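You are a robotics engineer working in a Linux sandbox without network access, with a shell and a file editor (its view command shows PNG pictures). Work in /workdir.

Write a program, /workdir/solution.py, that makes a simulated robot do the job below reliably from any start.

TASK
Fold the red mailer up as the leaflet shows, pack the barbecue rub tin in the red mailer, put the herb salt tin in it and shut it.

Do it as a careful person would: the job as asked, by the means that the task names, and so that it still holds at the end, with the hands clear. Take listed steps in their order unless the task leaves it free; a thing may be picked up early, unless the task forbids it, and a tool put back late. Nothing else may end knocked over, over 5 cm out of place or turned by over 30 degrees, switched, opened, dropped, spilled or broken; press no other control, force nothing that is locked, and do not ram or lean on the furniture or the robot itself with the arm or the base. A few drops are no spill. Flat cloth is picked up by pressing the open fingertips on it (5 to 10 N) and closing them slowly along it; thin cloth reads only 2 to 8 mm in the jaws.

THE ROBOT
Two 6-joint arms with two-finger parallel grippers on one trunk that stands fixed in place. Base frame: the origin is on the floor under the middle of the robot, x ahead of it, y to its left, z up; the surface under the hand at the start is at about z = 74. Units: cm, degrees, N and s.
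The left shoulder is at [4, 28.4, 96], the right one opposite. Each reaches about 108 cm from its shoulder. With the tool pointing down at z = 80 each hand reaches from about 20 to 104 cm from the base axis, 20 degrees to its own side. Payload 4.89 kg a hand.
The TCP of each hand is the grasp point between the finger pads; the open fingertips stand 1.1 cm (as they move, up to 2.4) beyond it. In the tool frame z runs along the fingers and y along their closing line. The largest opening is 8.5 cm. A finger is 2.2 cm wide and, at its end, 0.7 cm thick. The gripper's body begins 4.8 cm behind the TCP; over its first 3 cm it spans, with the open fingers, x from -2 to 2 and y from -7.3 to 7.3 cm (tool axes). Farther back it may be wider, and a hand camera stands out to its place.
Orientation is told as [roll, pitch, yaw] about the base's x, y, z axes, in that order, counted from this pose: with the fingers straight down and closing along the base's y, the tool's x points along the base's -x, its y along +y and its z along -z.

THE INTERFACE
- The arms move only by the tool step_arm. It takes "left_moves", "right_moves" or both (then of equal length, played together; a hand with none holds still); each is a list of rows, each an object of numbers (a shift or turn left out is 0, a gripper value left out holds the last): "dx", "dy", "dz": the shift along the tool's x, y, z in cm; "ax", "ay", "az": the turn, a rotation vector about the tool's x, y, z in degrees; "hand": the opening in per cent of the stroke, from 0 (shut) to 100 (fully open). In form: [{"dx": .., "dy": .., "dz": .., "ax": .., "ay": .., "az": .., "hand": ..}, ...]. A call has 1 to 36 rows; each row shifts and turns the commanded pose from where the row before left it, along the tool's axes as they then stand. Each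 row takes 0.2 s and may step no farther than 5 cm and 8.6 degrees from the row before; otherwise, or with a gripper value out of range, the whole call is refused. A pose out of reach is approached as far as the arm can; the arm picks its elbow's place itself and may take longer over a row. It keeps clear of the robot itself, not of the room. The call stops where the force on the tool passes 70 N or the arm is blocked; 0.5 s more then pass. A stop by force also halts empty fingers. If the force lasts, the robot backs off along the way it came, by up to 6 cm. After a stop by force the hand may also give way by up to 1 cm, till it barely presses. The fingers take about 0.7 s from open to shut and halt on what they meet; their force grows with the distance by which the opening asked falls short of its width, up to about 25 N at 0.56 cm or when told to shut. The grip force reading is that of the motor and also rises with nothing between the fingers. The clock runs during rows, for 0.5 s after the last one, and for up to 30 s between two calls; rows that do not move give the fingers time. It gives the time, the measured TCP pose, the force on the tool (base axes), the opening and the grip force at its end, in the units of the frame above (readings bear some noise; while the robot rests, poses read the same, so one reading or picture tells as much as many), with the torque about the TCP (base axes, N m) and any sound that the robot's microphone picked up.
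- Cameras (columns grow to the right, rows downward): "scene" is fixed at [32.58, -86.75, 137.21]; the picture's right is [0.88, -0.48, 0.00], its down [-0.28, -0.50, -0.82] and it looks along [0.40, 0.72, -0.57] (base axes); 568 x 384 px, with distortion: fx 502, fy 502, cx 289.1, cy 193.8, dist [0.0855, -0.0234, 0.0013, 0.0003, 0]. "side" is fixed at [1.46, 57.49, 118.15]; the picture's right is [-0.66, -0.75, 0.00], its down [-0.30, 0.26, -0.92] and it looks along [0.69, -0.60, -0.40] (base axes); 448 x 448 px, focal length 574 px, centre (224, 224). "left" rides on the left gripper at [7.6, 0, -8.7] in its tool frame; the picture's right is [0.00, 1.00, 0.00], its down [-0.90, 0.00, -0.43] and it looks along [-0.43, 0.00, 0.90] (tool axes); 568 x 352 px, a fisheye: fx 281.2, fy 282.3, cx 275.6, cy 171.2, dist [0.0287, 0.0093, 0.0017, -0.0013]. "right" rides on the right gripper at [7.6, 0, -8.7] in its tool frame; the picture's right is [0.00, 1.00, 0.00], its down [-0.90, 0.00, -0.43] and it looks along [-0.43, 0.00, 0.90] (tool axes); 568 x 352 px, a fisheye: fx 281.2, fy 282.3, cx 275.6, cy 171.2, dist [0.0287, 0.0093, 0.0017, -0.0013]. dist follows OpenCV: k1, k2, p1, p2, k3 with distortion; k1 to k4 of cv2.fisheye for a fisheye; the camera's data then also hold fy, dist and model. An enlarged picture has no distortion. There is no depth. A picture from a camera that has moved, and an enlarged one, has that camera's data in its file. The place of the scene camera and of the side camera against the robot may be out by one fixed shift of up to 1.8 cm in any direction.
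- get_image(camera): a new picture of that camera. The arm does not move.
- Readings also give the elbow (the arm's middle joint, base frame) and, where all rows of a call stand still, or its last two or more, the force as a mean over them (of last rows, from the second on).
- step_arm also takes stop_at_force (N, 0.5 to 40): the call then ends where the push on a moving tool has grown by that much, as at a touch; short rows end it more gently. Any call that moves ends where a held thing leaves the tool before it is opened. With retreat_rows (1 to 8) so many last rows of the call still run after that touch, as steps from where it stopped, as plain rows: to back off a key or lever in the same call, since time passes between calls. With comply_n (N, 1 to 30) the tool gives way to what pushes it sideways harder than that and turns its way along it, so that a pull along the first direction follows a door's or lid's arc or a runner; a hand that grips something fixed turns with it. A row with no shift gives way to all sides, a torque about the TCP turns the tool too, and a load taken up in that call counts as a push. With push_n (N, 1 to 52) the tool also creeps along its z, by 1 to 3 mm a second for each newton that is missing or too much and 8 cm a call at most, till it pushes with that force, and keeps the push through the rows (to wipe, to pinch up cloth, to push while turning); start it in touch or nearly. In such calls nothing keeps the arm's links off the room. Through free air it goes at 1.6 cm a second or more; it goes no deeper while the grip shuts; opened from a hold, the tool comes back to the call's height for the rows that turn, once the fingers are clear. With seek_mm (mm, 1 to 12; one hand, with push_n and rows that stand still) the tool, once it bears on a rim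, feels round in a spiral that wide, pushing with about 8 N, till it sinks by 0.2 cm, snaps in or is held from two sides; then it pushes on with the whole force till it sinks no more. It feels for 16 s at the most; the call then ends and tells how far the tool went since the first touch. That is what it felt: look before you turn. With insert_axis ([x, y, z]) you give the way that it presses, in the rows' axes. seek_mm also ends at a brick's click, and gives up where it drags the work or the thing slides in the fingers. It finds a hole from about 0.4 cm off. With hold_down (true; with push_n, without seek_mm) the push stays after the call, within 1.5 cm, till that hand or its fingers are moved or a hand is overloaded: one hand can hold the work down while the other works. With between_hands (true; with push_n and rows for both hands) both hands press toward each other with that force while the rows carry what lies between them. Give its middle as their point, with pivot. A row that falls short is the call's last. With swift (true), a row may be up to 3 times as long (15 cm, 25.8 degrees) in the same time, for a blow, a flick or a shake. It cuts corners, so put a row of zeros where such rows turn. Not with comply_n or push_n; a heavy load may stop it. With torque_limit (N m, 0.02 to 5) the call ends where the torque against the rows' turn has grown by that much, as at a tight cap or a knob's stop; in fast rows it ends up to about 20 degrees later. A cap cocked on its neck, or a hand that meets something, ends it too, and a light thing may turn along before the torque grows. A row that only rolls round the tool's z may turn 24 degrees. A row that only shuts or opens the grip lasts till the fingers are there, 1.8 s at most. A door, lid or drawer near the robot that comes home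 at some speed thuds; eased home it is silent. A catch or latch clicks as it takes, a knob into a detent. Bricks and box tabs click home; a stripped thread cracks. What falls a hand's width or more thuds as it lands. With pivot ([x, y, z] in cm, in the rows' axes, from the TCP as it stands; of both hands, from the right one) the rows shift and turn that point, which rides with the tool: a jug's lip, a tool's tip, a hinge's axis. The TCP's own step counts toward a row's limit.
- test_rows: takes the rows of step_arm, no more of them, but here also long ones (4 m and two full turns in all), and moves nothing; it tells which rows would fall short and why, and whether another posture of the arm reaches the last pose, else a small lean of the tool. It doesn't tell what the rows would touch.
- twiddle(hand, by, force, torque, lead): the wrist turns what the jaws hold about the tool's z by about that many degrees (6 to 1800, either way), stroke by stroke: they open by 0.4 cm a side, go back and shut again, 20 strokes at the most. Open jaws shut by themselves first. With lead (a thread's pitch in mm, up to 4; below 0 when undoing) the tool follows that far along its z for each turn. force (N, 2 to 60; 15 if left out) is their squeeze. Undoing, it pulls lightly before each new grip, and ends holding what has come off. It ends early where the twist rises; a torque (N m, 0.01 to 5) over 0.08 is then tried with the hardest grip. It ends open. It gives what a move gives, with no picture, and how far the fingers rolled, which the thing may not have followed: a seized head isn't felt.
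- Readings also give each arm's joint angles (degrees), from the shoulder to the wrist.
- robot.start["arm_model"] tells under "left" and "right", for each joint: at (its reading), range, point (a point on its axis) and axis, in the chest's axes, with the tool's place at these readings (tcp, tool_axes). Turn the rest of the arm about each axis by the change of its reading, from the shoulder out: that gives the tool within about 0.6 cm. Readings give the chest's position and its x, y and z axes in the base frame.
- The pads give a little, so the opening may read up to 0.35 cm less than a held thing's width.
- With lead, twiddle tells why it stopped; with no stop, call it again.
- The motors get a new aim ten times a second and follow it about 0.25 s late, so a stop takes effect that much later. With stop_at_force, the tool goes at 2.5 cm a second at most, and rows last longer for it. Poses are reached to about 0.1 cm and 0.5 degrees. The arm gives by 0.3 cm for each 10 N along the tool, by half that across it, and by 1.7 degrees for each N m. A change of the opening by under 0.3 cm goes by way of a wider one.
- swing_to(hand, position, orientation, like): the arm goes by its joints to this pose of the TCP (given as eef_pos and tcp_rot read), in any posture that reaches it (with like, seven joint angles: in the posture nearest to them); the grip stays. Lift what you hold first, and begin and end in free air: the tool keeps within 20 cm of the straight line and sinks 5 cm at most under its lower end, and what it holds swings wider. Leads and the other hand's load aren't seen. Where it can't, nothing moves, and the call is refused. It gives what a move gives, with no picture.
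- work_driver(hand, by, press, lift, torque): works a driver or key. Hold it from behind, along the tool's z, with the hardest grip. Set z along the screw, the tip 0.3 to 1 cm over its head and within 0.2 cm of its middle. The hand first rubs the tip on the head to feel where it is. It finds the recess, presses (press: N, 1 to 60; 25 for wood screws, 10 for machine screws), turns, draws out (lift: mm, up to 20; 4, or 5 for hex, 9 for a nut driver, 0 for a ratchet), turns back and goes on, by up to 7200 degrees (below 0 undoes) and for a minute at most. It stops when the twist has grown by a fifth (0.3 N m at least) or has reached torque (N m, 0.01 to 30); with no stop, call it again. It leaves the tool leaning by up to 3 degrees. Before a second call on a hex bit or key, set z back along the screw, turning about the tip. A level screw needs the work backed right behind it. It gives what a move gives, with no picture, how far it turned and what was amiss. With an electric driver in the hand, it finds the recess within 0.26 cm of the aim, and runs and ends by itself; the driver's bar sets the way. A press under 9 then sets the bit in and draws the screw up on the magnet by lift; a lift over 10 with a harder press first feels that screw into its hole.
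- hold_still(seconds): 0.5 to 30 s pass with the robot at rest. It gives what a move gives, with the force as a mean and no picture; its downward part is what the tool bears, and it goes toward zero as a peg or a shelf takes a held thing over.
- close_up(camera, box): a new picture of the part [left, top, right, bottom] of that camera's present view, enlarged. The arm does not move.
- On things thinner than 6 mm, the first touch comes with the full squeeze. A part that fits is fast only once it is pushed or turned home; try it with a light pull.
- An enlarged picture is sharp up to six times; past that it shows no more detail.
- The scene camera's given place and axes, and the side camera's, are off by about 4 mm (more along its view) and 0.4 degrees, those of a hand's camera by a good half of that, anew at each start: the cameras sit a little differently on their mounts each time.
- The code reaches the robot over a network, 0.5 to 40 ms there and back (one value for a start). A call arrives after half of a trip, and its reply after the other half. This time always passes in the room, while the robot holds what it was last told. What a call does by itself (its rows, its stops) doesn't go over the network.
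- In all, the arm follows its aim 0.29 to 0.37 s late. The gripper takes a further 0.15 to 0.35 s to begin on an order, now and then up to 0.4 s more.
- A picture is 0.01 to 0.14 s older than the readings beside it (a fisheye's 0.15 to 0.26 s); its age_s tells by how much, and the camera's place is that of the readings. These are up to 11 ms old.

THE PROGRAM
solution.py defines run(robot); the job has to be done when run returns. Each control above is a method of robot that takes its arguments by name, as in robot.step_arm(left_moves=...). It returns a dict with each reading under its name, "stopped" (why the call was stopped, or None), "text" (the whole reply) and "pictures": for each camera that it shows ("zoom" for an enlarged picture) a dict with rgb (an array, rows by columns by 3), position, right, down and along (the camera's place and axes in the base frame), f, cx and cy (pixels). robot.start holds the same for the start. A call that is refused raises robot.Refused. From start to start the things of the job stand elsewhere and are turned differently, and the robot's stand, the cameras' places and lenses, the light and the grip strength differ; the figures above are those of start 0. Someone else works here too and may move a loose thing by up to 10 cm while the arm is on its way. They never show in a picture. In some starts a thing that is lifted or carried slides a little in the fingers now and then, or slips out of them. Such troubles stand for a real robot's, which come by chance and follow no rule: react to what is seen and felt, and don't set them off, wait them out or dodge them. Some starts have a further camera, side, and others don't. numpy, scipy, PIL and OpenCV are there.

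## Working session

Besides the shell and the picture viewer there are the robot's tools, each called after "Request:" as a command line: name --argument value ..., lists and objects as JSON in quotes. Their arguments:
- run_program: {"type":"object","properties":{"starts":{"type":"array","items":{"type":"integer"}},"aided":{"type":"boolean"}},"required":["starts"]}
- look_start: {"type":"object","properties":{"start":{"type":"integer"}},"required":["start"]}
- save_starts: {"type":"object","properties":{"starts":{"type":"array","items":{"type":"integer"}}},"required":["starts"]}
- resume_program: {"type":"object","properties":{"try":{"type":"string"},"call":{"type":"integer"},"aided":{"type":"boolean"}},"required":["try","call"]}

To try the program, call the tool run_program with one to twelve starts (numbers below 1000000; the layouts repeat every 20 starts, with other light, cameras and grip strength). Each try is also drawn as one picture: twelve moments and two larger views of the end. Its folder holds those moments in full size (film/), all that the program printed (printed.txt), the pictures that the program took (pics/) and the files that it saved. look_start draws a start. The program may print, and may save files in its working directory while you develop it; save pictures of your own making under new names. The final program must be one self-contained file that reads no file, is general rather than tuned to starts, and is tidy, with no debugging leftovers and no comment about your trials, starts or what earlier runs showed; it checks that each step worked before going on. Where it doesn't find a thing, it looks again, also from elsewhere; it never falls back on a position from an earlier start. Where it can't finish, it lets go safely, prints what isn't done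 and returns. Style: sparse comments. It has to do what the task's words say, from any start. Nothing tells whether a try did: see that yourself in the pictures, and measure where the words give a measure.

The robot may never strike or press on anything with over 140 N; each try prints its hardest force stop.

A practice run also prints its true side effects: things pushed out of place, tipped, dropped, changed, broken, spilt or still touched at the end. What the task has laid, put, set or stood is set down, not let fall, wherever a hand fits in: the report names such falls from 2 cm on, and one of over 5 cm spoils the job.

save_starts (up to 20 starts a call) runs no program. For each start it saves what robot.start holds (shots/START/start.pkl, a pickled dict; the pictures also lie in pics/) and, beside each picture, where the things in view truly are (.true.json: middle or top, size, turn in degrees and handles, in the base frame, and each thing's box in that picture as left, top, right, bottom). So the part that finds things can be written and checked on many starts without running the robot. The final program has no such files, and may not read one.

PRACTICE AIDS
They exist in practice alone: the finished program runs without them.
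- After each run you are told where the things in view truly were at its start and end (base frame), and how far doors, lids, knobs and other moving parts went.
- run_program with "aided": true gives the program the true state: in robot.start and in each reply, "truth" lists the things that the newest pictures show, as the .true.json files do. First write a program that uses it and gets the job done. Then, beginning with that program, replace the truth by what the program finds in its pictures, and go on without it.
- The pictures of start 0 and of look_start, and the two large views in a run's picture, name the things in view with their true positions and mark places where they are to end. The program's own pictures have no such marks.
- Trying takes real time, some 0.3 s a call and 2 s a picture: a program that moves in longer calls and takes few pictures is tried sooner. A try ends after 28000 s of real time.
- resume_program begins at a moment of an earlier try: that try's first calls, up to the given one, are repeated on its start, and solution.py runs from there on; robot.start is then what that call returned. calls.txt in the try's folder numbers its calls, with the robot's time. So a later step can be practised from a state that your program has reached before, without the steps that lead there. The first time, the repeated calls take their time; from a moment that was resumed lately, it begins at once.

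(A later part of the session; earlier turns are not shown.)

View /tmp/chk.png

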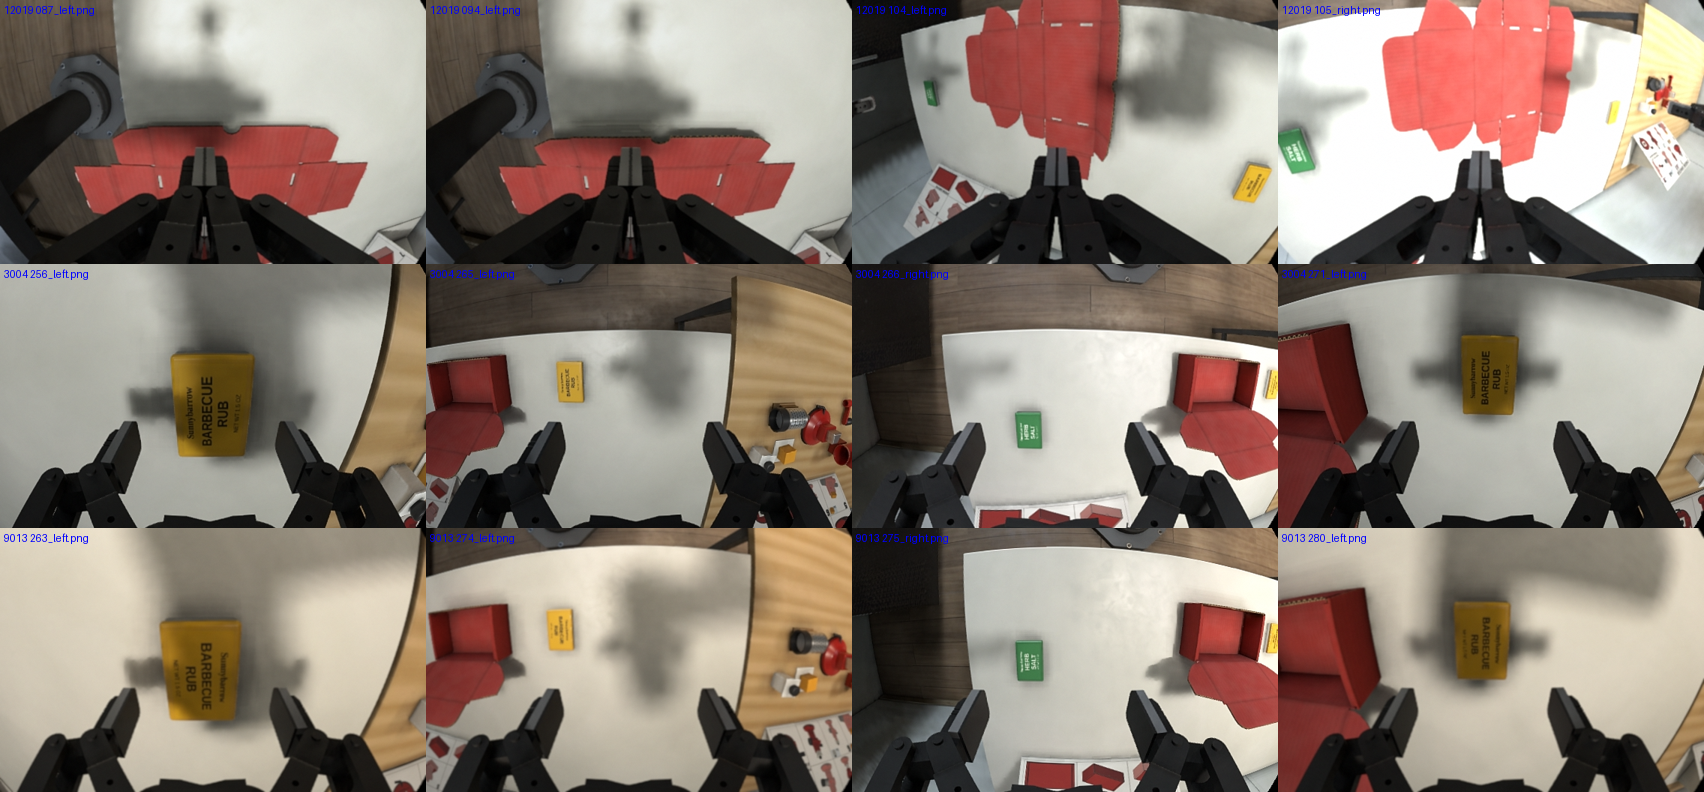

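Request:
run_program --starts '[13000,14001,15006,16008,17011,18014,19015,20017,21003,22019]'

```text
start 13000: the program ran to its end; ended at 372 s after 196 calls; force stops 1, the hardest at 70 N; side effects: none; picture: runs/048_start13000/film.png
truly, at the start (base frame, cm): red mailer middle [63.5, -1.7, 74.1], turned 67.0 degrees; barbecue rub tin middle [73.7, 25.8, 74.9], turned 17.0 degrees; red mailer inside top [63.1, -1.6, 74.3], turned 67.0 degrees; herb salt tin middle [64.8, -34.4, 74.9], turned 94.0 degrees; red mailer left inner wall middle [55.5, -20.5, 74.1], turned to 0.0 degrees (shut 90.0, open 0.0); red mailer left wall top middle [56.9, -17.4, 74.1], turned to 0.0 degrees (shut 90.0, open 0.0); red mailer left outer wall middle [58.2, -14.2, 74.1], turned to -0.0 degrees (shut 90.0, open 0.0); red mailer left front ear middle [66.6, -16.6, 74.1], turned to -0.0 degrees (shut 90.0, open 0.0); red mailer left back ear middle [50.6, -9.9, 74.1], turned to 0.0 degrees (shut 90.0, open 0.0); red mailer right lid wing middle [51.9, 15.7, 74.1], turned to 0.0 degrees (shut 90.0, open 0.0); red mailer right back ear middle [60.3, 13.2, 74.1], turned to 0.0 degrees (shut 90.0, open 0.0); red mailer lid middle [47.4, 5.1, 74.1], turned to -0.0 degrees (shut 90.0, open 0.0); red mailer back wall middle [55.3, 1.7, 74.1], turned to -0.0 degrees (shut 90.0, open 0.0); red mailer right outer wall middle [68.7, 10.7, 74.1], turned to -0.0 degrees (shut 90.0, open 0.0); red mailer tuck flap middle [39.8, 8.3, 74.1], turned to -0.0 degrees (shut 90.0, open 0.0); red mailer right wall top middle [70.1, 13.9, 74.1], turned to 0.0 degrees (shut 90.0, open 0.0)
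truly, at the end (base frame, cm): red mailer middle [58.5, -39.3, 78.1], turned -8.0 degrees; barbecue rub tin middle [73.6, 43.9, 74.9], turned -1.0 degrees; red mailer inside top [58.5, -38.9, 78.0], turned -8.0 degrees; herb salt tin middle [65.1, -44.0, 74.9], turned 180.0 degrees; red mailer front wall middle [58.1, -41.8, 84.8], turned to 74.7 degrees (shut 90.0, open 0.0); red mailer right front ear middle [70.2, -44.3, 85.2], turned to -23.6 degrees (shut 90.0, open 0.0); red mailer left front ear middle [45.8, -41.2, 85.2], turned to -24.8 degrees (shut 90.0, open 0.0); red mailer right outer wall middle [71.8, -41.1, 78.1], turned to 0.1 degrees (shut 90.0, open 0.0); red mailer tuck flap middle [61.6, -15.4, 74.2], turned to 1.7 degrees (shut 90.0, open 0.0); red mailer left outer wall middle [45.1, -37.5, 78.1], turned to 0.1 degrees (shut 90.0, open 0.0); red mailer right wall top middle [75.3, -41.5, 78.1], turned to -0.1 degrees (shut 90.0, open 0.0); red mailer lid middle [60.5, -23.6, 74.2], turned to 0.2 degrees (shut 90.0, open 0.0); red mailer back wall middle [59.4, -32.2, 74.2], turned to 44.0 degrees (shut 90.0, open 0.0); red mailer left lid wing middle [49.1, -22.1, 74.2], turned to 0.4 degrees (shut 90.0, open 0.0); red mailer left wall top middle [41.6, -37.1, 78.2], turned to -0.1 degrees (shut 90.0, open 0.0); red mailer right inner wall middle [78.7, -42.0, 78.1], turned to -0.1 degrees (shut 90.0, open 0.0)
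truly, parts that move: red mailer left inner wall turns from 90 (shut) to 0 (open) degrees: 0 at the start, -0.1 to 0 on the way, -0.1 at the end; red mailer left wall top turns from 90 (shut) to 0 (open) degrees: 0 at the start, -0.1 to 0 on the way, -0.1 at the end; red mailer left outer wall turns from 90 (shut) to 0 (open) degrees: -0 at the start, -0 to 1.3 on the way, 0.1 at the end; red mailer left front ear turns from 90 (shut) to 0 (open) degrees: -0 at the start, -49.5 to 0.1 on the way, -24.8 at the end; red mailer left back ear turns from 90 (shut) to 0 (open) degrees: 0 at the start, 0 to 0.3 on the way, 0.2 at the end; red mailer right lid wing turns from 90 (shut) to 0 (open) degrees: 0 at the start, 0 to 0.5 on the way, 0.4 at the end; red mailer right back ear turns from 90 (shut) to 0 (open) degrees: 0 at the start, 0 to 0.4 on the way, 0 at the end; red mailer lid turns from 90 (shut) to 0 (open) degrees: -0 at the start, -0.3 to 6.3 on the way, 0.2 at the end
Stopped: could not raise the back wall (the mailer was moved). Not done: raise the back wall, fold the right ears in, fold the left ears in, lock the left side wall, lock the right side wall, pack the barbecue rub tin, pack the herb salt tin, fold the left wing, fold the right wing, fold the tuck, shut the lid.

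start 14001: the program ran to its end; ended at 635 s after 304 calls; force stops 0; side effects: none; picture: runs/048_start14001/film.png
truly, at the start (base frame, cm): red mailer middle [69.5, -5.7, 74.1], turned -174.0 degrees; barbecue rub tin middle [65.1, 28.7, 74.9], turned -156.0 degrees; red mailer inside top [69.5, -6.1, 74.3], turned -174.0 degrees; herb salt tin middle [78.8, -40.3, 74.9], turned 120.0 degrees; red mailer right lid wing middle [59.8, -24.3, 74.1], turned to 0.0 degrees (shut 90.0, open 0.0); red mailer tuck flap middle [72.2, -31.3, 74.1], turned to -0.0 degrees (shut 90.0, open 0.0); red mailer right back ear middle [57.9, -15.7, 74.1], turned to 0.0 degrees (shut 90.0, open 0.0); red mailer lid middle [71.3, -23.1, 74.1], turned to -0.0 degrees (shut 90.0, open 0.0); red mailer back wall middle [70.4, -14.5, 74.1], turned to -0.0 degrees (shut 90.0, open 0.0); red mailer right wall top middle [52.6, -7.5, 74.1], turned to -0.0 degrees (shut 90.0, open 0.0); red mailer right inner wall middle [49.2, -7.9, 74.1], turned to -0.0 degrees (shut 90.0, open 0.0); red mailer right outer wall middle [56.0, -7.2, 74.1], turned to -0.0 degrees (shut 90.0, open 0.0); red mailer right front ear middle [56.1, 1.6, 74.1], turned to -0.0 degrees (shut 90.0, open 0.0); red mailer left lid wing middle [82.8, -21.9, 74.1], turned to 0.0 degrees (shut 90.0, open 0.0); red mailer front wall middle [68.6, 3.0, 74.1], turned to 0.0 degrees (shut 90.0, open 0.0); red mailer left back ear middle [82.8, -13.1, 74.1], turned to 0.0 degrees (shut 90.0, open 0.0)
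truly, at the end (base frame, cm): red mailer middle [59.7, 0.1, 74.1], turned -99.0 degrees; barbecue rub tin middle [60.7, 5.6, 75.2], turned 172.0 degrees; red mailer inside top [60.1, 0.1, 74.3], turned -99.0 degrees; herb salt tin middle [59.5, -2.6, 75.2], turned 171.0 degrees; red mailer left wall top middle [61.2, 10.0, 80.5], turned to 82.5 degrees (shut 90.0, open 0.0); red mailer right wall top middle [58.2, -9.8, 80.4], turned to 92.1 degrees (shut 90.0, open 0.0); red mailer left outer wall middle [61.3, 10.3, 77.3], turned to 89.6 degrees (shut 90.0, open 0.0); red mailer left lid wing middle [61.1, 9.2, 78.1], turned to 89.0 degrees (shut 90.0, open 0.0); red mailer left front ear middle [58.0, 10.5, 77.2], turned to 89.5 degrees (shut 90.0, open 0.0); red mailer left inner wall middle [61.2, 9.6, 77.4], turned to 96.8 degrees (shut 90.0, open 0.0); red mailer left back ear middle [64.3, 9.5, 77.1], turned to 89.5 degrees (shut 90.0, open 0.0); red mailer right back ear middle [61.3, -10.2, 77.1], turned to 89.5 degrees (shut 90.0, open 0.0); red mailer right outer wall middle [58.2, -10.1, 77.3], turned to 89.6 degrees (shut 90.0, open 0.0); red mailer right lid wing middle [58.3, -9.0, 78.1], turned to 89.4 degrees (shut 90.0, open 0.0); red mailer right inner wall middle [58.3, -9.4, 77.3], turned to 87.2 degrees (shut 90.0, open 0.0); red mailer right front ear middle [55.0, -9.3, 77.2], turned to 89.5 degrees (shut 90.0, open 0.0)
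truly, parts that move: red mailer right lid wing turns from 90 (shut) to 0 (open) degrees: 0 at the start, -0.2 to 150.9 on the way, 89.4 at the end; red mailer tuck flap turns from 90 (shut) to 0 (open) degrees: -0 at the start, -47.2 to 110.3 on the way, 90.2 at the end; red mailer right back ear turns from 90 (shut) to 0 (open) degrees: 0 at the start, -21.1 to 151.6 on the way, 89.5 at the end; red mailer lid turns from 90 (shut) to 0 (open) degrees: -0 at the start, -47.9 to 89.4 on the way, 89.4 at the end; red mailer back wall turns from 90 (shut) to 0 (open) degrees: -0 at the start, -0.1 to 144 on the way, 91.2 at the end; red mailer right wall top turns from 90 (shut) to 0 (open) degrees: -0 at the start, -0 to 99.5 on the way, 92.1 at the end; red mailer right inner wall turns from 90 (shut) to 0 (open) degrees: -0 at the start, -0 to 107.3 on the way, 87.2 at the end; red mailer right outer wall turns from 90 (shut) to 0 (open) degrees: -0 at the start, -0.1 to 90.4 on the way, 89.6 at the end
Both tins are packed and the mailer is shut.

start 15006: the program ran to its end; ended at 525 s after 261 calls; force stops 0; side effects: none; picture: runs/048_start15006/film.png
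truly, at the start (base frame, cm): red mailer middle [76.0, -17.8, 74.1], turned 38.0 degrees; barbecue rub tin middle [67.6, 15.7, 74.9], turned 169.0 degrees; red mailer inside top [75.8, -17.5, 74.3], turned 38.0 degrees; herb salt tin middle [60.1, -42.5, 74.9], turned -59.0 degrees; red mailer tuck flap middle [60.3, 2.6, 74.1], turned to -0.0 degrees (shut 90.0, open 0.0); red mailer lid middle [65.4, -4.0, 74.1], turned to -0.0 degrees (shut 90.0, open 0.0); red mailer left inner wall middle [59.9, -30.3, 74.1], turned to 0.0 degrees (shut 90.0, open 0.0); red mailer right lid wing middle [74.5, 3.1, 74.1], turned to 0.0 degrees (shut 90.0, open 0.0); red mailer left lid wing middle [56.2, -11.0, 74.1], turned to 0.0 degrees (shut 90.0, open 0.0); red mailer left wall top middle [62.6, -28.2, 74.1], turned to 0.0 degrees (shut 90.0, open 0.0); red mailer left outer wall middle [65.3, -26.0, 74.1], turned to -0.0 degrees (shut 90.0, open 0.0); red mailer back wall middle [70.7, -10.8, 74.1], turned to -0.0 degrees (shut 90.0, open 0.0); red mailer left back ear middle [60.8, -18.6, 74.1], turned to 0.0 degrees (shut 90.0, open 0.0); red mailer left front ear middle [71.4, -32.3, 74.1], turned to -0.0 degrees (shut 90.0, open 0.0); red mailer right back ear middle [80.6, -3.3, 74.1], turned to 0.0 degrees (shut 90.0, open 0.0)
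truly, at the end (base frame, cm): red mailer middle [62.2, 2.2, 74.1], turned -90.0 degrees; barbecue rub tin middle [62.6, 15.4, 74.9], turned 180.0 degrees; red mailer inside top [62.6, 2.2, 74.3], turned -90.0 degrees; herb salt tin middle [60.1, -42.5, 74.9], turned -59.0 degrees; red mailer left lid wing middle [70.3, 13.7, 85.4], turned to 0.2 degrees (shut 90.0, open 0.0); red mailer right lid wing middle [70.2, -9.4, 85.4], turned to 0.2 degrees (shut 90.0, open 0.0); red mailer tuck flap middle [73.8, 2.1, 92.9], turned to 2.4 degrees (shut 90.0, open 0.0); red mailer left wall top middle [62.2, 12.2, 80.4], turned to 91.2 degrees (shut 90.0, open 0.0); red mailer right wall top middle [62.1, -7.9, 80.5], turned to 85.4 degrees (shut 90.0, open 0.0); red mailer lid middle [70.2, 2.2, 85.4], turned to -26.2 degrees (shut 90.0, open 0.0); red mailer left outer wall middle [62.2, 12.5, 77.3], turned to 89.6 degrees (shut 90.0, open 0.0); red mailer left back ear middle [65.3, 12.2, 77.2], turned to 89.5 degrees (shut 90.0, open 0.0); red mailer left inner wall middle [62.2, 11.8, 77.3], turned to 88.1 degrees (shut 90.0, open 0.0); red mailer right outer wall middle [62.1, -8.2, 77.3], turned to 89.6 degrees (shut 90.0, open 0.0); red mailer right back ear middle [65.3, -7.8, 77.2], turned to 89.5 degrees (shut 90.0, open 0.0); red mailer right inner wall middle [62.1, -7.5, 77.4], turned to 94.0 degrees (shut 90.0, open 0.0)
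truly, parts that move: red mailer tuck flap turns from 90 (shut) to 0 (open) degrees: -0 at the start, -17.7 to 49.6 on the way, 2.4 at the end; red mailer lid turns from 90 (shut) to 0 (open) degrees: -0 at the start, -49.3 to 4.8 on the way, -26.2 at the end; red mailer left inner wall turns from 90 (shut) to 0 (open) degrees: 0 at the start, 0 to 109.6 on the way, 88.1 at the end; red mailer right lid wing turns from 90 (shut) to 0 (open) degrees: 0 at the start, 0 to 0.3 on the way, 0.2 at the end; red mailer left lid wing turns from 90 (shut) to 0 (open) degrees: 0 at the start, 0 to 0.3 on the way, 0.2 at the end; red mailer left wall top turns from 90 (shut) to 0 (open) degrees: 0 at the start, 0 to 99.4 on the way, 91.2 at the end; red mailer left outer wall turns from 90 (shut) to 0 (open) degrees: -0 at the start, -0.1 to 90.4 on the way, 89.6 at the end; red mailer back wall turns from 90 (shut) to 0 (open) degrees: -0 at the start, -0.1 to 143.7 on the way, 90 at the end
Stopped: could not pack the barbecue rub tin (no tin between the fingers). Not done: pack the barbecue rub tin, pack the herb salt tin, fold the left wing, fold the right wing, fold the tuck, shut the lid.

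start 16008: the program ran to its end; ended at 732 s after 347 calls; force stops 0; side effects: none; picture: runs/048_start16008/film.png
truly, at the start (base frame, cm): red mailer middle [61.3, 6.5, 74.1], turned -104.0 degrees; barbecue rub tin middle [77.1, 29.3, 74.9], turned -129.0 degrees; red mailer inside top [61.7, 6.4, 74.3], turned -104.0 degrees; herb salt tin middle [83.6, -24.1, 74.9], turned 41.0 degrees; red mailer left inner wall middle [66.1, 26.3, 74.1], turned to 0.0 degrees (shut 90.0, open 0.0); red mailer left wall top middle [65.3, 23.0, 74.1], turned to 0.0 degrees (shut 90.0, open 0.0); red mailer right inner wall middle [56.5, -13.4, 74.1], turned to 0.0 degrees (shut 90.0, open 0.0); red mailer right wall top middle [57.3, -10.0, 74.1], turned to 0.0 degrees (shut 90.0, open 0.0); red mailer left outer wall middle [64.4, 19.6, 74.1], turned to -0.0 degrees (shut 90.0, open 0.0); red mailer right outer wall middle [58.1, -6.6, 74.1], turned to -0.0 degrees (shut 90.0, open 0.0); red mailer left front ear middle [55.8, 20.7, 74.1], turned to -0.0 degrees (shut 90.0, open 0.0); red mailer left back ear middle [72.6, 16.6, 74.1], turned to 0.0 degrees (shut 90.0, open 0.0); red mailer right front ear middle [49.9, -3.6, 74.1], turned to -0.0 degrees (shut 90.0, open 0.0); red mailer right back ear middle [66.8, -7.7, 74.1], turned to 0.0 degrees (shut 90.0, open 0.0); red mailer left lid wing middle [81.0, 13.6, 74.1], turned to 0.0 degrees (shut 90.0, open 0.0); red mailer right lid wing middle [75.6, -8.8, 74.1], turned to 0.0 degrees (shut 90.0, open 0.0)
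truly, at the end (base frame, cm): red mailer middle [58.9, 0.6, 74.1], turned -92.0 degrees; barbecue rub tin middle [59.5, 6.1, 75.2], turned 179.0 degrees; red mailer inside top [59.3, 0.6, 74.3], turned -92.0 degrees; herb salt tin middle [59.1, -1.9, 75.2], turned -2.0 degrees; red mailer left wall top middle [59.2, 10.6, 80.4], turned to 92.2 degrees (shut 90.0, open 0.0); red mailer right wall top middle [58.6, -9.4, 80.5], turned to 86.8 degrees (shut 90.0, open 0.0); red mailer left outer wall middle [59.2, 11.0, 77.3], turned to 89.6 degrees (shut 90.0, open 0.0); red mailer left back ear middle [62.2, 10.5, 77.1], turned to 89.5 degrees (shut 90.0, open 0.0); red mailer left lid wing middle [59.2, 9.8, 78.0], turned to 89.0 degrees (shut 90.0, open 0.0); red mailer left inner wall middle [59.1, 10.3, 77.3], turned to 87.1 degrees (shut 90.0, open 0.0); red mailer right outer wall middle [58.6, -9.7, 77.3], turned to 89.6 degrees (shut 90.0, open 0.0); red mailer right back ear middle [61.7, -9.5, 77.1], turned to 89.5 degrees (shut 90.0, open 0.0); red mailer left front ear middle [55.9, 10.7, 77.2], turned to 89.5 degrees (shut 90.0, open 0.0); red mailer right lid wing middle [58.7, -8.6, 78.0], turned to 89.0 degrees (shut 90.0, open 0.0); red mailer right inner wall middle [58.6, -9.0, 77.4], turned to 92.5 degrees (shut 90.0, open 0.0); red mailer right front ear middle [55.3, -9.3, 77.2], turned to 89.5 degrees (shut 90.0, open 0.0)
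truly, parts that move: red mailer left inner wall turns from 90 (shut) to 0 (open) degrees: 0 at the start, 0 to 109.6 on the way, 87.1 at the end; red mailer left wall top turns from 90 (shut) to 0 (open) degrees: 0 at the start, 0 to 99.3 on the way, 92.2 at the end; red mailer right inner wall turns from 90 (shut) to 0 (open) degrees: 0 at the start, 0 to 106.1 on the way, 92.5 at the end; red mailer right wall top turns from 90 (shut) to 0 (open) degrees: 0 at the start, 0 to 99.4 on the way, 86.8 at the end; red mailer left outer wall turns from 90 (shut) to 0 (open) degrees: -0 at the start, -0.1 to 90.4 on the way, 89.6 at the end; red mailer right outer wall turns from 90 (shut) to 0 (open) degrees: -0 at the start, -0.1 to 90.4 on the way, 89.6 at the end; red mailer left front ear turns from 90 (shut) to 0 (open) degrees: -0 at the start, -38.6 to 152.6 on the way, 89.5 at the end; red mailer left back ear turns from 90 (shut) to 0 (open) degrees: 0 at the start, -20.3 to 151.7 on the way, 89.5 at the end
Both tins are packed and the mailer is shut.

start 17011: the program ran to its end; ended at 634 s after 315 calls; force stops 0; side effects: none; picture: runs/048_start17011/film.png
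truly, at the start (base frame, cm): red mailer middle [65.9, 5.4, 74.1], turned 129.0 degrees; barbecue rub tin middle [78.7, 39.1, 74.9], turned -121.0 degrees; red mailer inside top [65.6, 5.2, 74.3], turned 129.0 degrees; herb salt tin middle [65.9, -23.6, 74.9], turned -55.0 degrees; red mailer left back ear middle [67.0, -9.7, 74.1], turned to 0.0 degrees (shut 90.0, open 0.0); red mailer left lid wing middle [59.5, -14.5, 74.1], turned to 0.0 degrees (shut 90.0, open 0.0); red mailer left inner wall middle [78.7, -10.5, 74.1], turned to 0.0 degrees (shut 90.0, open 0.0); red mailer left wall top middle [76.6, -7.8, 74.1], turned to 0.0 degrees (shut 90.0, open 0.0); red mailer left outer wall middle [74.4, -5.1, 74.1], turned to -0.0 degrees (shut 90.0, open 0.0); red mailer back wall middle [59.1, -0.1, 74.1], turned to -0.0 degrees (shut 90.0, open 0.0); red mailer lid middle [52.3, -5.5, 74.1], turned to -0.0 degrees (shut 90.0, open 0.0); red mailer right inner wall middle [53.2, 21.4, 74.1], turned to 0.0 degrees (shut 90.0, open 0.0); red mailer right wall top middle [55.3, 18.7, 74.1], turned to 0.0 degrees (shut 90.0, open 0.0); red mailer right outer wall middle [57.5, 16.0, 74.1], turned to -0.0 degrees (shut 90.0, open 0.0); red mailer left front ear middle [80.5, 1.1, 74.1], turned to -0.0 degrees (shut 90.0, open 0.0); red mailer right front ear middle [64.9, 20.6, 74.1], turned to -0.0 degrees (shut 90.0, open 0.0)
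truly, at the end (base frame, cm): red mailer middle [58.2, 0.0, 74.1], turned -90.0 degrees; barbecue rub tin middle [58.3, 5.5, 75.2], turned -178.0 degrees; red mailer inside top [58.6, 0.0, 74.3], turned -90.0 degrees; herb salt tin middle [58.3, -2.6, 75.2], turned 0.0 degrees; red mailer left wall top middle [58.2, 10.0, 80.5], turned to 84.7 degrees (shut 90.0, open 0.0); red mailer right wall top middle [58.2, -10.0, 80.5], turned to 86.8 degrees (shut 90.0, open 0.0); red mailer left outer wall middle [58.2, 10.4, 77.3], turned to 89.6 degrees (shut 90.0, open 0.0); red mailer right outer wall middle [58.2, -10.3, 77.3], turned to 89.6 degrees (shut 90.0, open 0.0); red mailer left back ear middle [61.3, 10.0, 77.1], turned to 89.5 degrees (shut 90.0, open 0.0); red mailer right back ear middle [61.2, -10.0, 77.1], turned to 89.5 degrees (shut 90.0, open 0.0); red mailer left lid wing middle [58.2, 9.3, 78.1], turned to 89.0 degrees (shut 90.0, open 0.0); red mailer right lid wing middle [58.2, -9.2, 78.1], turned to 89.0 degrees (shut 90.0, open 0.0); red mailer left inner wall middle [58.2, 9.7, 77.4], turned to 94.6 degrees (shut 90.0, open 0.0); red mailer right inner wall middle [58.2, -9.6, 77.4], turned to 92.5 degrees (shut 90.0, open 0.0); red mailer left front ear middle [55.0, 10.0, 77.2], turned to 89.5 degrees (shut 90.0, open 0.0); red mailer right front ear middle [54.9, -10.0, 77.2], turned to 89.5 degrees (shut 90.0, open 0.0)
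truly, parts that move: red mailer left back ear turns from 90 (shut) to 0 (open) degrees: 0 at the start, -16.8 to 152.3 on the way, 89.5 at the end; red mailer left lid wing turns from 90 (shut) to 0 (open) degrees: 0 at the start, 0 to 145.3 on the way, 89 at the end; red mailer left inner wall turns from 90 (shut) to 0 (open) degrees: 0 at the start, 0 to 109.8 on the way, 94.6 at the end; red mailer left wall top turns from 90 (shut) to 0 (open) degrees: 0 at the start, 0 to 99.2 on the way, 84.7 at the end; red mailer left outer wall turns from 90 (shut) to 0 (open) degrees: -0 at the start, -0.1 to 90.4 on the way, 89.6 at the end; red mailer back wall turns from 90 (shut) to 0 (open) degrees: -0 at the start, -0 to 142.5 on the way, 91.2 at the end; red mailer lid turns from 90 (shut) to 0 (open) degrees: -0 at the start, -47.1 to 89.1 on the way, 89.1 at the end; red mailer right inner wall turns from 90 (shut) to 0 (open) degrees: 0 at the start, 0 to 105.3 on the way, 92.5 at the end
Both tins are packed and the mailer is shut.

start 18014: the program ran to its end; ended at 628 s after 302 calls; force stops 0; side effects: none; picture: runs/048_start18014/film.png
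truly, at the start (base frame, cm): red mailer middle [58.7, 15.0, 74.1], turned -155.0 degrees; barbecue rub tin middle [59.3, 34.0, 74.9], turned -34.0 degrees; red mailer inside top [58.9, 14.7, 74.3], turned -155.0 degrees; herb salt tin middle [64.5, -27.6, 74.9], turned -111.0 degrees; red mailer tuck flap middle [69.5, -8.3, 74.1], turned to -0.0 degrees (shut 90.0, open 0.0); red mailer right lid wing middle [55.6, -5.7, 74.1], turned to 0.0 degrees (shut 90.0, open 0.0); red mailer lid middle [66.0, -0.8, 74.1], turned to -0.0 degrees (shut 90.0, open 0.0); red mailer left front ear middle [66.4, 28.1, 74.1], turned to -0.0 degrees (shut 90.0, open 0.0); red mailer right back ear middle [51.0, 1.9, 74.1], turned to 0.0 degrees (shut 90.0, open 0.0); red mailer back wall middle [62.4, 7.0, 74.1], turned to -0.0 degrees (shut 90.0, open 0.0); red mailer front wall middle [55.0, 23.0, 74.1], turned to 0.0 degrees (shut 90.0, open 0.0); red mailer left lid wing middle [76.5, 4.0, 74.1], turned to 0.0 degrees (shut 90.0, open 0.0); red mailer left outer wall middle [70.9, 20.7, 74.1], turned to -0.0 degrees (shut 90.0, open 0.0); red mailer left wall top middle [74.1, 22.2, 74.1], turned to 0.0 degrees (shut 90.0, open 0.0); red mailer left inner wall middle [77.2, 23.6, 74.1], turned to 0.0 degrees (shut 90.0, open 0.0); mailer leaflet middle [92.8, -26.6, 87.3], turned -95.0 degrees
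truly, at the end (base frame, cm): red mailer middle [59.2, 1.1, 74.1], turned -94.0 degrees; barbecue rub tin middle [59.4, 6.7, 75.2], turned -3.0 degrees; red mailer inside top [59.6, 1.0, 74.3], turned -94.0 degrees; herb salt tin middle [58.8, -1.5, 75.2], turned 175.0 degrees; red mailer left wall top middle [60.0, 11.1, 80.5], turned to 85.6 degrees (shut 90.0, open 0.0); red mailer right wall top middle [58.5, -8.9, 80.5], turned to 85.8 degrees (shut 90.0, open 0.0); red mailer left outer wall middle [60.0, 11.4, 77.3], turned to 89.6 degrees (shut 90.0, open 0.0); red mailer left lid wing middle [60.0, 10.3, 78.0], turned to 89.0 degrees (shut 90.0, open 0.0); red mailer left back ear middle [63.1, 10.8, 77.1], turned to 89.5 degrees (shut 90.0, open 0.0); red mailer left inner wall middle [60.0, 10.7, 77.4], turned to 93.7 degrees (shut 90.0, open 0.0); red mailer right back ear middle [61.6, -9.1, 77.1], turned to 89.5 degrees (shut 90.0, open 0.0); red mailer left front ear middle [56.8, 11.3, 77.2], turned to 89.5 degrees (shut 90.0, open 0.0); red mailer right outer wall middle [58.5, -9.3, 77.3], turned to 89.6 degrees (shut 90.0, open 0.0); red mailer right lid wing middle [58.6, -8.1, 78.0], turned to 89.0 degrees (shut 90.0, open 0.0); red mailer right inner wall middle [58.5, -8.5, 77.4], turned to 93.5 degrees (shut 90.0, open 0.0); red mailer right front ear middle [55.3, -8.7, 77.2], turned to 89.5 degrees (shut 90.0, open 0.0)
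truly, parts that move: red mailer tuck flap turns from 90 (shut) to 0 (open) degrees: -0 at the start, -33.2 to 111 on the way, 89.2 at the end; red mailer right lid wing turns from 90 (shut) to 0 (open) degrees: 0 at the start, -0.7 to 148.3 on the way, 89 at the end; red mailer lid turns from 90 (shut) to 0 (open) degrees: -0 at the start, -47.6 to 90.4 on the way, 90.4 at the end; red mailer left front ear turns from 90 (shut) to 0 (open) degrees: -0 at the start, -53.4 to 152.3 on the way, 89.5 at the end; red mailer right back ear turns from 90 (shut) to 0 (open) degrees: 0 at the start, -18.3 to 151.2 on the way, 89.5 at the end; red mailer back wall turns from 90 (shut) to 0 (open) degrees: -0 at the start, -0.1 to 143.1 on the way, 91.2 at the end; red mailer front wall turns from 90 (shut) to 0 (open) degrees: 0 at the start, 0 to 153.4 on the way, 88.7 at the end; red mailer left lid wing turns from 90 (shut) to 0 (open) degrees: 0 at the start, 0 to 147.2 on the way, 89 at the end
Both tins are packed and the mailer is shut.

start 19015: the program ran to its end; ended at 678 s after 324 calls; force stops 0; side effects: none; picture: runs/048_start19015/film.png
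truly, at the start (base frame, cm): red mailer middle [57.6, 13.2, 74.1], turned -52.0 degrees; barbecue rub tin middle [72.4, 50.3, 74.9], turned 1.0 degrees; red mailer inside top [57.9, 13.5, 74.3], turned -52.0 degrees; herb salt tin middle [66.0, -36.6, 74.9], turned -179.0 degrees; red mailer right inner wall middle [70.2, -2.8, 74.1], turned to 0.0 degrees (shut 90.0, open 0.0); red mailer right front ear middle [58.5, -1.9, 74.1], turned to -0.0 degrees (shut 90.0, open 0.0); red mailer left lid wing middle [64.2, 33.1, 74.1], turned to 0.0 degrees (shut 90.0, open 0.0); red mailer right wall top middle [68.1, -0.1, 74.1], turned to 0.0 degrees (shut 90.0, open 0.0); red mailer right outer wall middle [65.9, 2.6, 74.1], turned to -0.0 degrees (shut 90.0, open 0.0); red mailer left back ear middle [56.7, 28.4, 74.1], turned to 0.0 degrees (shut 90.0, open 0.0); red mailer tuck flap middle [77.8, 29.1, 74.1], turned to -0.0 degrees (shut 90.0, open 0.0); mailer leaflet middle [96.4, -24.9, 87.3], turned -86.0 degrees; red mailer lid middle [71.3, 24.0, 74.1], turned to -0.0 degrees (shut 90.0, open 0.0); red mailer right back ear middle [72.1, 8.8, 74.1], turned to 0.0 degrees (shut 90.0, open 0.0); red mailer left inner wall middle [45.0, 29.3, 74.1], turned to 0.0 degrees (shut 90.0, open 0.0); red mailer front wall middle [50.7, 7.8, 74.1], turned to 0.0 degrees (shut 90.0, open 0.0)
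truly, at the end (base frame, cm): red mailer middle [58.4, 0.2, 74.1], turned -89.0 degrees; barbecue rub tin middle [58.8, 6.0, 75.2], turned 1.0 degrees; red mailer inside top [58.8, 0.2, 74.3], turned -89.0 degrees; herb salt tin middle [58.5, -2.3, 75.2], turned -179.0 degrees; red mailer right wall top middle [58.6, -9.9, 80.5], turned to 85.8 degrees (shut 90.0, open 0.0); red mailer left wall top middle [58.3, 10.2, 80.4], turned to 92.7 degrees (shut 90.0, open 0.0); red mailer right outer wall middle [58.6, -10.2, 77.3], turned to 89.6 degrees (shut 90.0, open 0.0); red mailer right back ear middle [61.7, -9.8, 77.1], turned to 89.5 degrees (shut 90.0, open 0.0); red mailer left outer wall middle [58.3, 10.5, 77.3], turned to 89.6 degrees (shut 90.0, open 0.0); red mailer right lid wing middle [58.6, -9.1, 78.1], turned to 89.0 degrees (shut 90.0, open 0.0); red mailer right inner wall middle [58.6, -9.5, 77.4], turned to 93.5 degrees (shut 90.0, open 0.0); red mailer left back ear middle [61.4, 10.2, 77.1], turned to 89.5 degrees (shut 90.0, open 0.0); red mailer left lid wing middle [58.3, 9.4, 78.1], turned to 89.0 degrees (shut 90.0, open 0.0); red mailer right front ear middle [55.3, -9.9, 77.2], turned to 89.5 degrees (shut 90.0, open 0.0); red mailer left inner wall middle [58.3, 9.8, 77.3], turned to 86.6 degrees (shut 90.0, open 0.0); red mailer left front ear middle [55.1, 10.1, 77.2], turned to 89.5 degrees (shut 90.0, open 0.0)
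truly, parts that move: red mailer right inner wall turns from 90 (shut) to 0 (open) degrees: 0 at the start, -0.1 to 107.6 on the way, 93.5 at the end; red mailer right front ear turns from 90 (shut) to 0 (open) degrees: -0 at the start, -31.7 to 152.9 on the way, 89.5 at the end; red mailer left lid wing turns from 90 (shut) to 0 (open) degrees: 0 at the start, -0.5 to 147.5 on the way, 89 at the end; red mailer right wall top turns from 90 (shut) to 0 (open) degrees: 0 at the start, -0.1 to 99.4 on the way, 85.8 at the end; red mailer right outer wall turns from 90 (shut) to 0 (open) degrees: -0 at the start, -0.1 to 90.4 on the way, 89.6 at the end; red mailer left back ear turns from 90 (shut) to 0 (open) degrees: 0 at the start, -27.7 to 151.5 on the way, 89.5 at the end; red mailer tuck flap turns from 90 (shut) to 0 (open) degrees: -0 at the start, -24.7 to 103.5 on the way, 90.5 at the end; red mailer lid turns from 90 (shut) to 0 (open) degrees: -0 at the start, -50.5 to 89 on the way, 89 at the end
Both tins are packed and the mailer is shut.

start 20017: the program ran to its end; ended at 757 s after 343 calls; force stops 0; side effects: none; picture: runs/048_start20017/film.png
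truly, at the start (base frame, cm): red mailer middle [55.4, -6.5, 74.1], turned -77.0 degrees; barbecue rub tin middle [55.9, 35.3, 74.9], turned 57.0 degrees; red mailer inside top [55.8, -6.4, 74.3], turned -77.0 degrees; herb salt tin middle [46.2, -33.1, 74.9], turned -4.0 degrees; red mailer right inner wall middle [60.1, -26.4, 74.1], turned to 0.0 degrees (shut 90.0, open 0.0); red mailer right wall top middle [59.3, -23.1, 74.1], turned to 0.0 degrees (shut 90.0, open 0.0); red mailer right front ear middle [49.8, -20.7, 74.1], turned to -0.0 degrees (shut 90.0, open 0.0); red mailer right outer wall middle [58.5, -19.7, 74.1], turned to -0.0 degrees (shut 90.0, open 0.0); red mailer right back ear middle [66.7, -16.7, 74.1], turned to 0.0 degrees (shut 90.0, open 0.0); red mailer left lid wing middle [69.9, 8.7, 74.1], turned to 0.0 degrees (shut 90.0, open 0.0); red mailer front wall middle [46.9, -8.5, 74.1], turned to 0.0 degrees (shut 90.0, open 0.0); red mailer left back ear middle [61.0, 7.6, 74.1], turned to 0.0 degrees (shut 90.0, open 0.0); red mailer left inner wall middle [50.8, 13.3, 74.1], turned to 0.0 degrees (shut 90.0, open 0.0); red mailer left wall top middle [51.6, 10.0, 74.1], turned to 0.0 degrees (shut 90.0, open 0.0); red mailer right lid wing middle [75.1, -13.8, 74.1], turned to 0.0 degrees (shut 90.0, open 0.0); red mailer back wall middle [64.0, -4.5, 74.1], turned to -0.0 degrees (shut 90.0, open 0.0)
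truly, at the end (base frame, cm): red mailer middle [56.4, -0.5, 74.1], turned -90.0 degrees; barbecue rub tin middle [56.6, 4.9, 75.2], turned 1.0 degrees; red mailer inside top [56.8, -0.5, 74.3], turned -90.0 degrees; herb salt tin middle [56.6, -3.2, 75.2], turned -1.0 degrees; red mailer left wall top middle [56.5, 9.5, 80.4], turned to 91.0 degrees (shut 90.0, open 0.0); red mailer right wall top middle [56.3, -10.5, 80.5], turned to 88.4 degrees (shut 90.0, open 0.0); red mailer left outer wall middle [56.5, 9.8, 77.3], turned to 89.6 degrees (shut 90.0, open 0.0); red mailer left back ear middle [59.6, 9.5, 77.1], turned to 89.5 degrees (shut 90.0, open 0.0); red mailer left lid wing middle [56.5, 8.7, 78.0], turned to 89.0 degrees (shut 90.0, open 0.0); red mailer right outer wall middle [56.3, -10.9, 77.3], turned to 89.6 degrees (shut 90.0, open 0.0); red mailer left inner wall middle [56.5, 9.1, 77.3], turned to 88.3 degrees (shut 90.0, open 0.0); red mailer right back ear middle [59.4, -10.5, 77.1], turned to 89.5 degrees (shut 90.0, open 0.0); red mailer right lid wing middle [56.4, -9.7, 78.0], turned to 89.0 degrees (shut 90.0, open 0.0); red mailer left front ear middle [53.3, 9.5, 77.2], turned to 89.5 degrees (shut 90.0, open 0.0); red mailer right inner wall middle [56.3, -10.1, 77.4], turned to 91.0 degrees (shut 90.0, open 0.0); red mailer right front ear middle [53.1, -10.5, 77.2], turned to 89.5 degrees (shut 90.0, open 0.0)
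truly, parts that move: red mailer right inner wall turns from 90 (shut) to 0 (open) degrees: 0 at the start, 0 to 106.4 on the way, 91 at the end; red mailer right wall top turns from 90 (shut) to 0 (open) degrees: 0 at the start, 0 to 99.3 on the way, 88.4 at the end; red mailer right front ear turns from 90 (shut) to 0 (open) degrees: -0 at the start, -48.8 to 152.3 on the way, 89.5 at the end; red mailer right outer wall turns from 90 (shut) to 0 (open) degrees: -0 at the start, -0.1 to 90.4 on the way, 89.6 at the end; red mailer right back ear turns from 90 (shut) to 0 (open) degrees: 0 at the start, -19.7 to 151.4 on the way, 89.5 at the end; red mailer left lid wing turns from 90 (shut) to 0 (open) degrees: 0 at the start, -0.4 to 146.3 on the way, 89 at the end; red mailer front wall turns from 90 (shut) to 0 (open) degrees: 0 at the start, 0 to 152.1 on the way, 88.6 at the end; red mailer left back ear turns from 90 (shut) to 0 (open) degrees: 0 at the start, -19.7 to 152 on the way, 89.5 at the end
Both tins are packed and the mailer is shut.

start 21003: the program ran to its end; ended at 624 s after 302 calls; force stops 0; side effects: none; picture: runs/048_start21003/film.png
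truly, at the start (base frame, cm): red mailer middle [55.0, -6.8, 74.1], turned -157.0 degrees; barbecue rub tin middle [75.6, 20.0, 74.9], turned 163.0 degrees; red mailer inside top [55.1, -7.2, 74.3], turned -157.0 degrees; herb salt tin middle [69.7, -36.8, 74.9], turned 42.0 degrees; red mailer left front ear middle [63.1, 6.0, 74.1], turned to -0.0 degrees (shut 90.0, open 0.0); red mailer left wall top middle [70.6, -0.3, 74.1], turned to 0.0 degrees (shut 90.0, open 0.0); red mailer tuck flap middle [64.9, -30.6, 74.1], turned to -0.0 degrees (shut 90.0, open 0.0); red mailer left inner wall middle [73.8, 1.0, 74.1], turned to 0.0 degrees (shut 90.0, open 0.0); red mailer left outer wall middle [67.4, -1.6, 74.1], turned to -0.0 degrees (shut 90.0, open 0.0); red mailer front wall middle [51.6, 1.2, 74.1], turned to 0.0 degrees (shut 90.0, open 0.0); red mailer lid middle [61.7, -22.9, 74.1], turned to -0.0 degrees (shut 90.0, open 0.0); red mailer right lid wing middle [51.1, -27.4, 74.1], turned to 0.0 degrees (shut 90.0, open 0.0); red mailer left lid wing middle [72.3, -18.5, 74.1], turned to 0.0 degrees (shut 90.0, open 0.0); red mailer left back ear middle [69.8, -10.0, 74.1], turned to 0.0 degrees (shut 90.0, open 0.0); red mailer back wall middle [58.4, -15.0, 74.1], turned to -0.0 degrees (shut 90.0, open 0.0); red mailer right back ear middle [46.8, -19.7, 74.1], turned to 0.0 degrees (shut 90.0, open 0.0)
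truly, at the end (base frame, cm): red mailer middle [59.8, 0.3, 74.1], turned -93.0 degrees; barbecue rub tin middle [60.5, 5.7, 75.2], turned 178.0 degrees; red mailer inside top [60.2, 0.3, 74.3], turned -93.0 degrees; herb salt tin middle [60.2, -2.1, 75.2], turned -3.0 degrees; red mailer left wall top middle [60.4, 10.3, 80.5], turned to 90.4 degrees (shut 90.0, open 0.0); red mailer right wall top middle [59.2, -9.7, 80.5], turned to 85.0 degrees (shut 90.0, open 0.0); red mailer left outer wall middle [60.4, 10.6, 77.3], turned to 89.6 degrees (shut 90.0, open 0.0); red mailer right back ear middle [62.3, -9.9, 77.1], turned to 89.5 degrees (shut 90.0, open 0.0); red mailer right outer wall middle [59.2, -10.0, 77.3], turned to 89.6 degrees (shut 90.0, open 0.0); red mailer left back ear middle [63.4, 10.1, 77.1], turned to 89.5 degrees (shut 90.0, open 0.0); red mailer left lid wing middle [60.4, 9.5, 78.0], turned to 89.0 degrees (shut 90.0, open 0.0); red mailer left inner wall middle [60.4, 9.9, 77.3], turned to 89.0 degrees (shut 90.0, open 0.0); red mailer right lid wing middle [59.2, -8.9, 78.0], turned to 89.0 degrees (shut 90.0, open 0.0); red mailer left front ear middle [57.2, 10.5, 77.2], turned to 89.5 degrees (shut 90.0, open 0.0); red mailer right inner wall middle [59.2, -9.3, 77.4], turned to 94.3 degrees (shut 90.0, open 0.0); red mailer right front ear middle [56.0, -9.5, 77.2], turned to 89.5 degrees (shut 90.0, open 0.0)
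truly, parts that move: red mailer left front ear turns from 90 (shut) to 0 (open) degrees: -0 at the start, -48.3 to 152 on the way, 89.5 at the end; red mailer left wall top turns from 90 (shut) to 0 (open) degrees: 0 at the start, 0 to 98.5 on the way, 90.4 at the end; red mailer tuck flap turns from 90 (shut) to 0 (open) degrees: -0 at the start, -23.6 to 112.7 on the way, 89.9 at the end; red mailer left inner wall turns from 90 (shut) to 0 (open) degrees: 0 at the start, 0 to 109.5 on the way, 89 at the end; red mailer left outer wall turns from 90 (shut) to 0 (open) degrees: -0 at the start, -0.1 to 90.4 on the way, 89.6 at the end; red mailer front wall turns from 90 (shut) to 0 (open) degrees: 0 at the start, 0 to 152 on the way, 88.4 at the end; red mailer lid turns from 90 (shut) to 0 (open) degrees: -0 at the start, -49 to 89.7 on the way, 89.7 at the end; red mailer right lid wing turns from 90 (shut) to 0 (open) degrees: 0 at the start, -0.1 to 148.5 on the way, 89 at the end
Both tins are packed and the mailer is shut.

start 22019: the program ran to its end; ended at 656 s after 330 calls; force stops 0; side effects: none; picture: runs/048_start22019/film.png
truly, at the start (base frame, cm): red mailer middle [76.3, -1.4, 74.1], turned 168.0 degrees; barbecue rub tin middle [80.9, 21.3, 74.9], turned 43.0 degrees; red mailer inside top [76.2, -1.8, 74.3], turned 168.0 degrees; herb salt tin middle [69.8, -41.1, 74.9], turned 72.0 degrees; red mailer tuck flap middle [70.9, -26.5, 74.1], turned to -0.0 degrees (shut 90.0, open 0.0); red mailer lid middle [72.6, -18.4, 74.1], turned to -0.0 degrees (shut 90.0, open 0.0); red mailer right lid wing middle [61.4, -16.1, 74.1], turned to 0.0 degrees (shut 90.0, open 0.0); red mailer right front ear middle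 [65.9, 9.7, 74.1], turned to -0.0 degrees (shut 90.0, open 0.0); red mailer left lid wing middle [83.9, -20.9, 74.1], turned to 0.0 degrees (shut 90.0, open 0.0); red mailer back wall middle [74.5, -10.0, 74.1], turned to -0.0 degrees (shut 90.0, open 0.0); red mailer right wall top middle [59.7, 2.2, 74.1], turned to 0.0 degrees (shut 90.0, open 0.0); red mailer right inner wall middle [56.3, 2.9, 74.1], turned to 0.0 degrees (shut 90.0, open 0.0); red mailer right outer wall middle [63.1, 1.5, 74.1], turned to -0.0 degrees (shut 90.0, open 0.0); red mailer right back ear middle [62.3, -7.2, 74.1], turned to 0.0 degrees (shut 90.0, open 0.0); red mailer front wall middle [78.1, 7.2, 74.1], turned to 0.0 degrees (shut 90.0, open 0.0); red mailer left back ear middle [86.7, -12.5, 74.1], turned to 0.0 degrees (shut 90.0, open 0.0)
truly, at the end (base frame, cm): red mailer middle [61.6, -0.4, 74.1], turned -90.0 degrees; barbecue rub tin middle [61.6, 5.3, 75.2], turned 1.0 degrees; red mailer inside top [62.0, -0.4, 74.3], turned -90.0 degrees; herb salt tin middle [61.6, -2.9, 75.2], turned 0.0 degrees; red mailer right wall top middle [61.7, -10.4, 80.5], turned to 85.8 degrees (shut 90.0, open 0.0); red mailer left wall top middle [61.5, 9.6, 80.4], turned to 91.3 degrees (shut 90.0, open 0.0); red mailer right outer wall middle [61.7, -10.8, 77.3], turned to 89.6 degrees (shut 90.0, open 0.0); red mailer right back ear middle [64.8, -10.4, 77.1], turned to 89.5 degrees (shut 90.0, open 0.0); red mailer left outer wall middle [61.5, 9.9, 77.3], turned to 89.6 degrees (shut 90.0, open 0.0); red mailer right lid wing middle [61.7, -9.7, 78.0], turned to 89.0 degrees (shut 90.0, open 0.0); red mailer right inner wall middle [61.7, -10.1, 77.4], turned to 93.5 degrees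 (shut 90.0, open 0.0); red mailer left back ear middle [64.6, 9.6, 77.1], turned to 89.5 degrees (shut 90.0, open 0.0); red mailer left lid wing middle [61.6, 8.8, 78.0], turned to 89.0 degrees (shut 90.0, open 0.0); red mailer left inner wall middle [61.5, 9.2, 77.3], turned to 88.0 degrees (shut 90.0, open 0.0); red mailer right front ear middle [58.5, -10.5, 77.2], turned to 89.5 degrees (shut 90.0, open 0.0); red mailer left front ear middle [58.3, 9.6, 77.2], turned to 89.5 degrees (shut 90.0, open 0.0)
truly, parts that move: red mailer tuck flap turns from 90 (shut) to 0 (open) degrees: -0 at the start, -22 to 111.7 on the way, 89.5 at the end; red mailer lid turns from 90 (shut) to 0 (open) degrees: -0 at the start, -46.3 to 90.1 on the way, 90.1 at the end; red mailer right lid wing turns from 90 (shut) to 0 (open) degrees: 0 at the start, -0.4 to 148.8 on the way, 89 at the end; red mailer right front ear turns from 90 (shut) to 0 (open) degrees: -0 at the start, -45.4 to 152.7 on the way, 89.5 at the end; red mailer left lid wing turns from 90 (shut) to 0 (open) degrees: 0 at the start, -0.1 to 145.7 on the way, 89 at the end; red mailer back wall turns from 90 (shut) to 0 (open) degrees: -0 at the start, -0.1 to 142.2 on the way, 91.2 at the end; red mailer right wall top turns from 90 (shut) to 0 (open) degrees: 0 at the start, 0 to 99.4 on the way, 85.8 at the end; red mailer right inner wall turns from 90 (shut) to 0 (open) degrees: 0 at the start, 0 to 106.8 on the way, 93.5 at the end
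Both tins are packed and the mailer is shut.
```

```bash
cd /workdir; for d in runs/048_start13000 runs/048_start15006; do echo "$d $(awk '{printf "%s", ($4=="step_arm")?"s":(($4=="get_image")?"I":"H")}' $d/calls.txt)"; ls $d/pics | grep png | tr '\n' ' '; echo; done
```

```text
runs/048_start13000 sIIIIsIIsIsIsssssssIsIIsIsIsssssssIsIIsIssssIIsIssssIIsIssssIIsIssssIIsIssssIIsIssssssssIssHssIIsIssssssssIsIssssssHssssssssssssIIsIIsIIsIssssIsssssIIsIIsIIsIssssIsssssIIsIIsIIsIssssIsssssIIsIIsII
000_left.png 000_right.png 000_scene.png 000_side.png 002_left.png 003_right.png 004_left.png 005_right.png 008_left.png 009_right.png 012_left.png 014_left.png 024_left.png 027_left.png 028_right.png 031_right.png 033_right.png 043_right.png 046_left.png 047_right.png 050_left.png 056_left.png 057_right.png 060_left.png 067_left.png 068_right.png 071_left.png 077_left.png 078_right.png 081_left.png 087_left.png 088_right.png 091_left.png 097_left.png 098_right.png 100_left.png 111_right.png 119_left.png 120_right.png 123_right.png 133_left.png 135_right.png 158_left.png 159_right.png 162_left.png 163_right.png 165_left.png 166_right.png 169_right.png 174_right.png 181_left.png 182_right.png 184_left.png 185_right.png 187_left.png 188_right.png 191_right.png 196_right.png 203_left.png 204_right.png 206_left.png 207_right.png 209_left.png 210_right.png 213_right.png 218_right.png 224_left.png 225_right.png 228_left.png 229_right.png 231_left.png 232_right.png 
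runs/048_start15006 sIIIIsIIsIsIsssssssIsIIsIssssIIsIssssIIsIssssssssIssHssIIsIssssssssIsIssssssHsssssssHsssIIsIssssssIIsIssssssHssssssHssssIIsIssssssHssssssHssssIIsIsssssssssssssssssssssssIIsIsssssssssssssssssssssssIIsIsIssssIssssIIsIIsIsIssssssIIsIIsIsIssssssIIsIIsIsIssssssIIsII
000_left.png 000_right.png 000_scene.png 000_side.png 002_left.png 003_right.png 004_left.png 005_right.png 008_left.png 009_right.png 012_left.png 014_left.png 024_left.png 027_left.png 028_right.png 031_left.png 038_left.png 039_right.png 042_left.png 048_left.png 049_right.png 052_left.png 063_right.png 072_left.png 073_right.png 075_right.png 086_left.png 089_right.png 113_left.png 114_right.png 116_right.png 124_left.png 125_right.png 128_left.png 151_left.png 152_right.png 154_right.png 176_left.png 177_right.png 179_right.png 205_left.png 206_right.png 209_left.png 234_left.png 235_right.png 238_left.png 240_left.png 245_right.png 250_left.png 251_right.png 253_left.png 254_right.png 257_left.png 259_left.png 266_left.png 267_right.png 269_left.png 270_right.png 273_left.png 275_left.png 282_left.png 283_right.png 285_left.png 286_right.png 288_left.png 291_left.png 298_left.png 299_right.png 301_left.png 302_right.png 
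```

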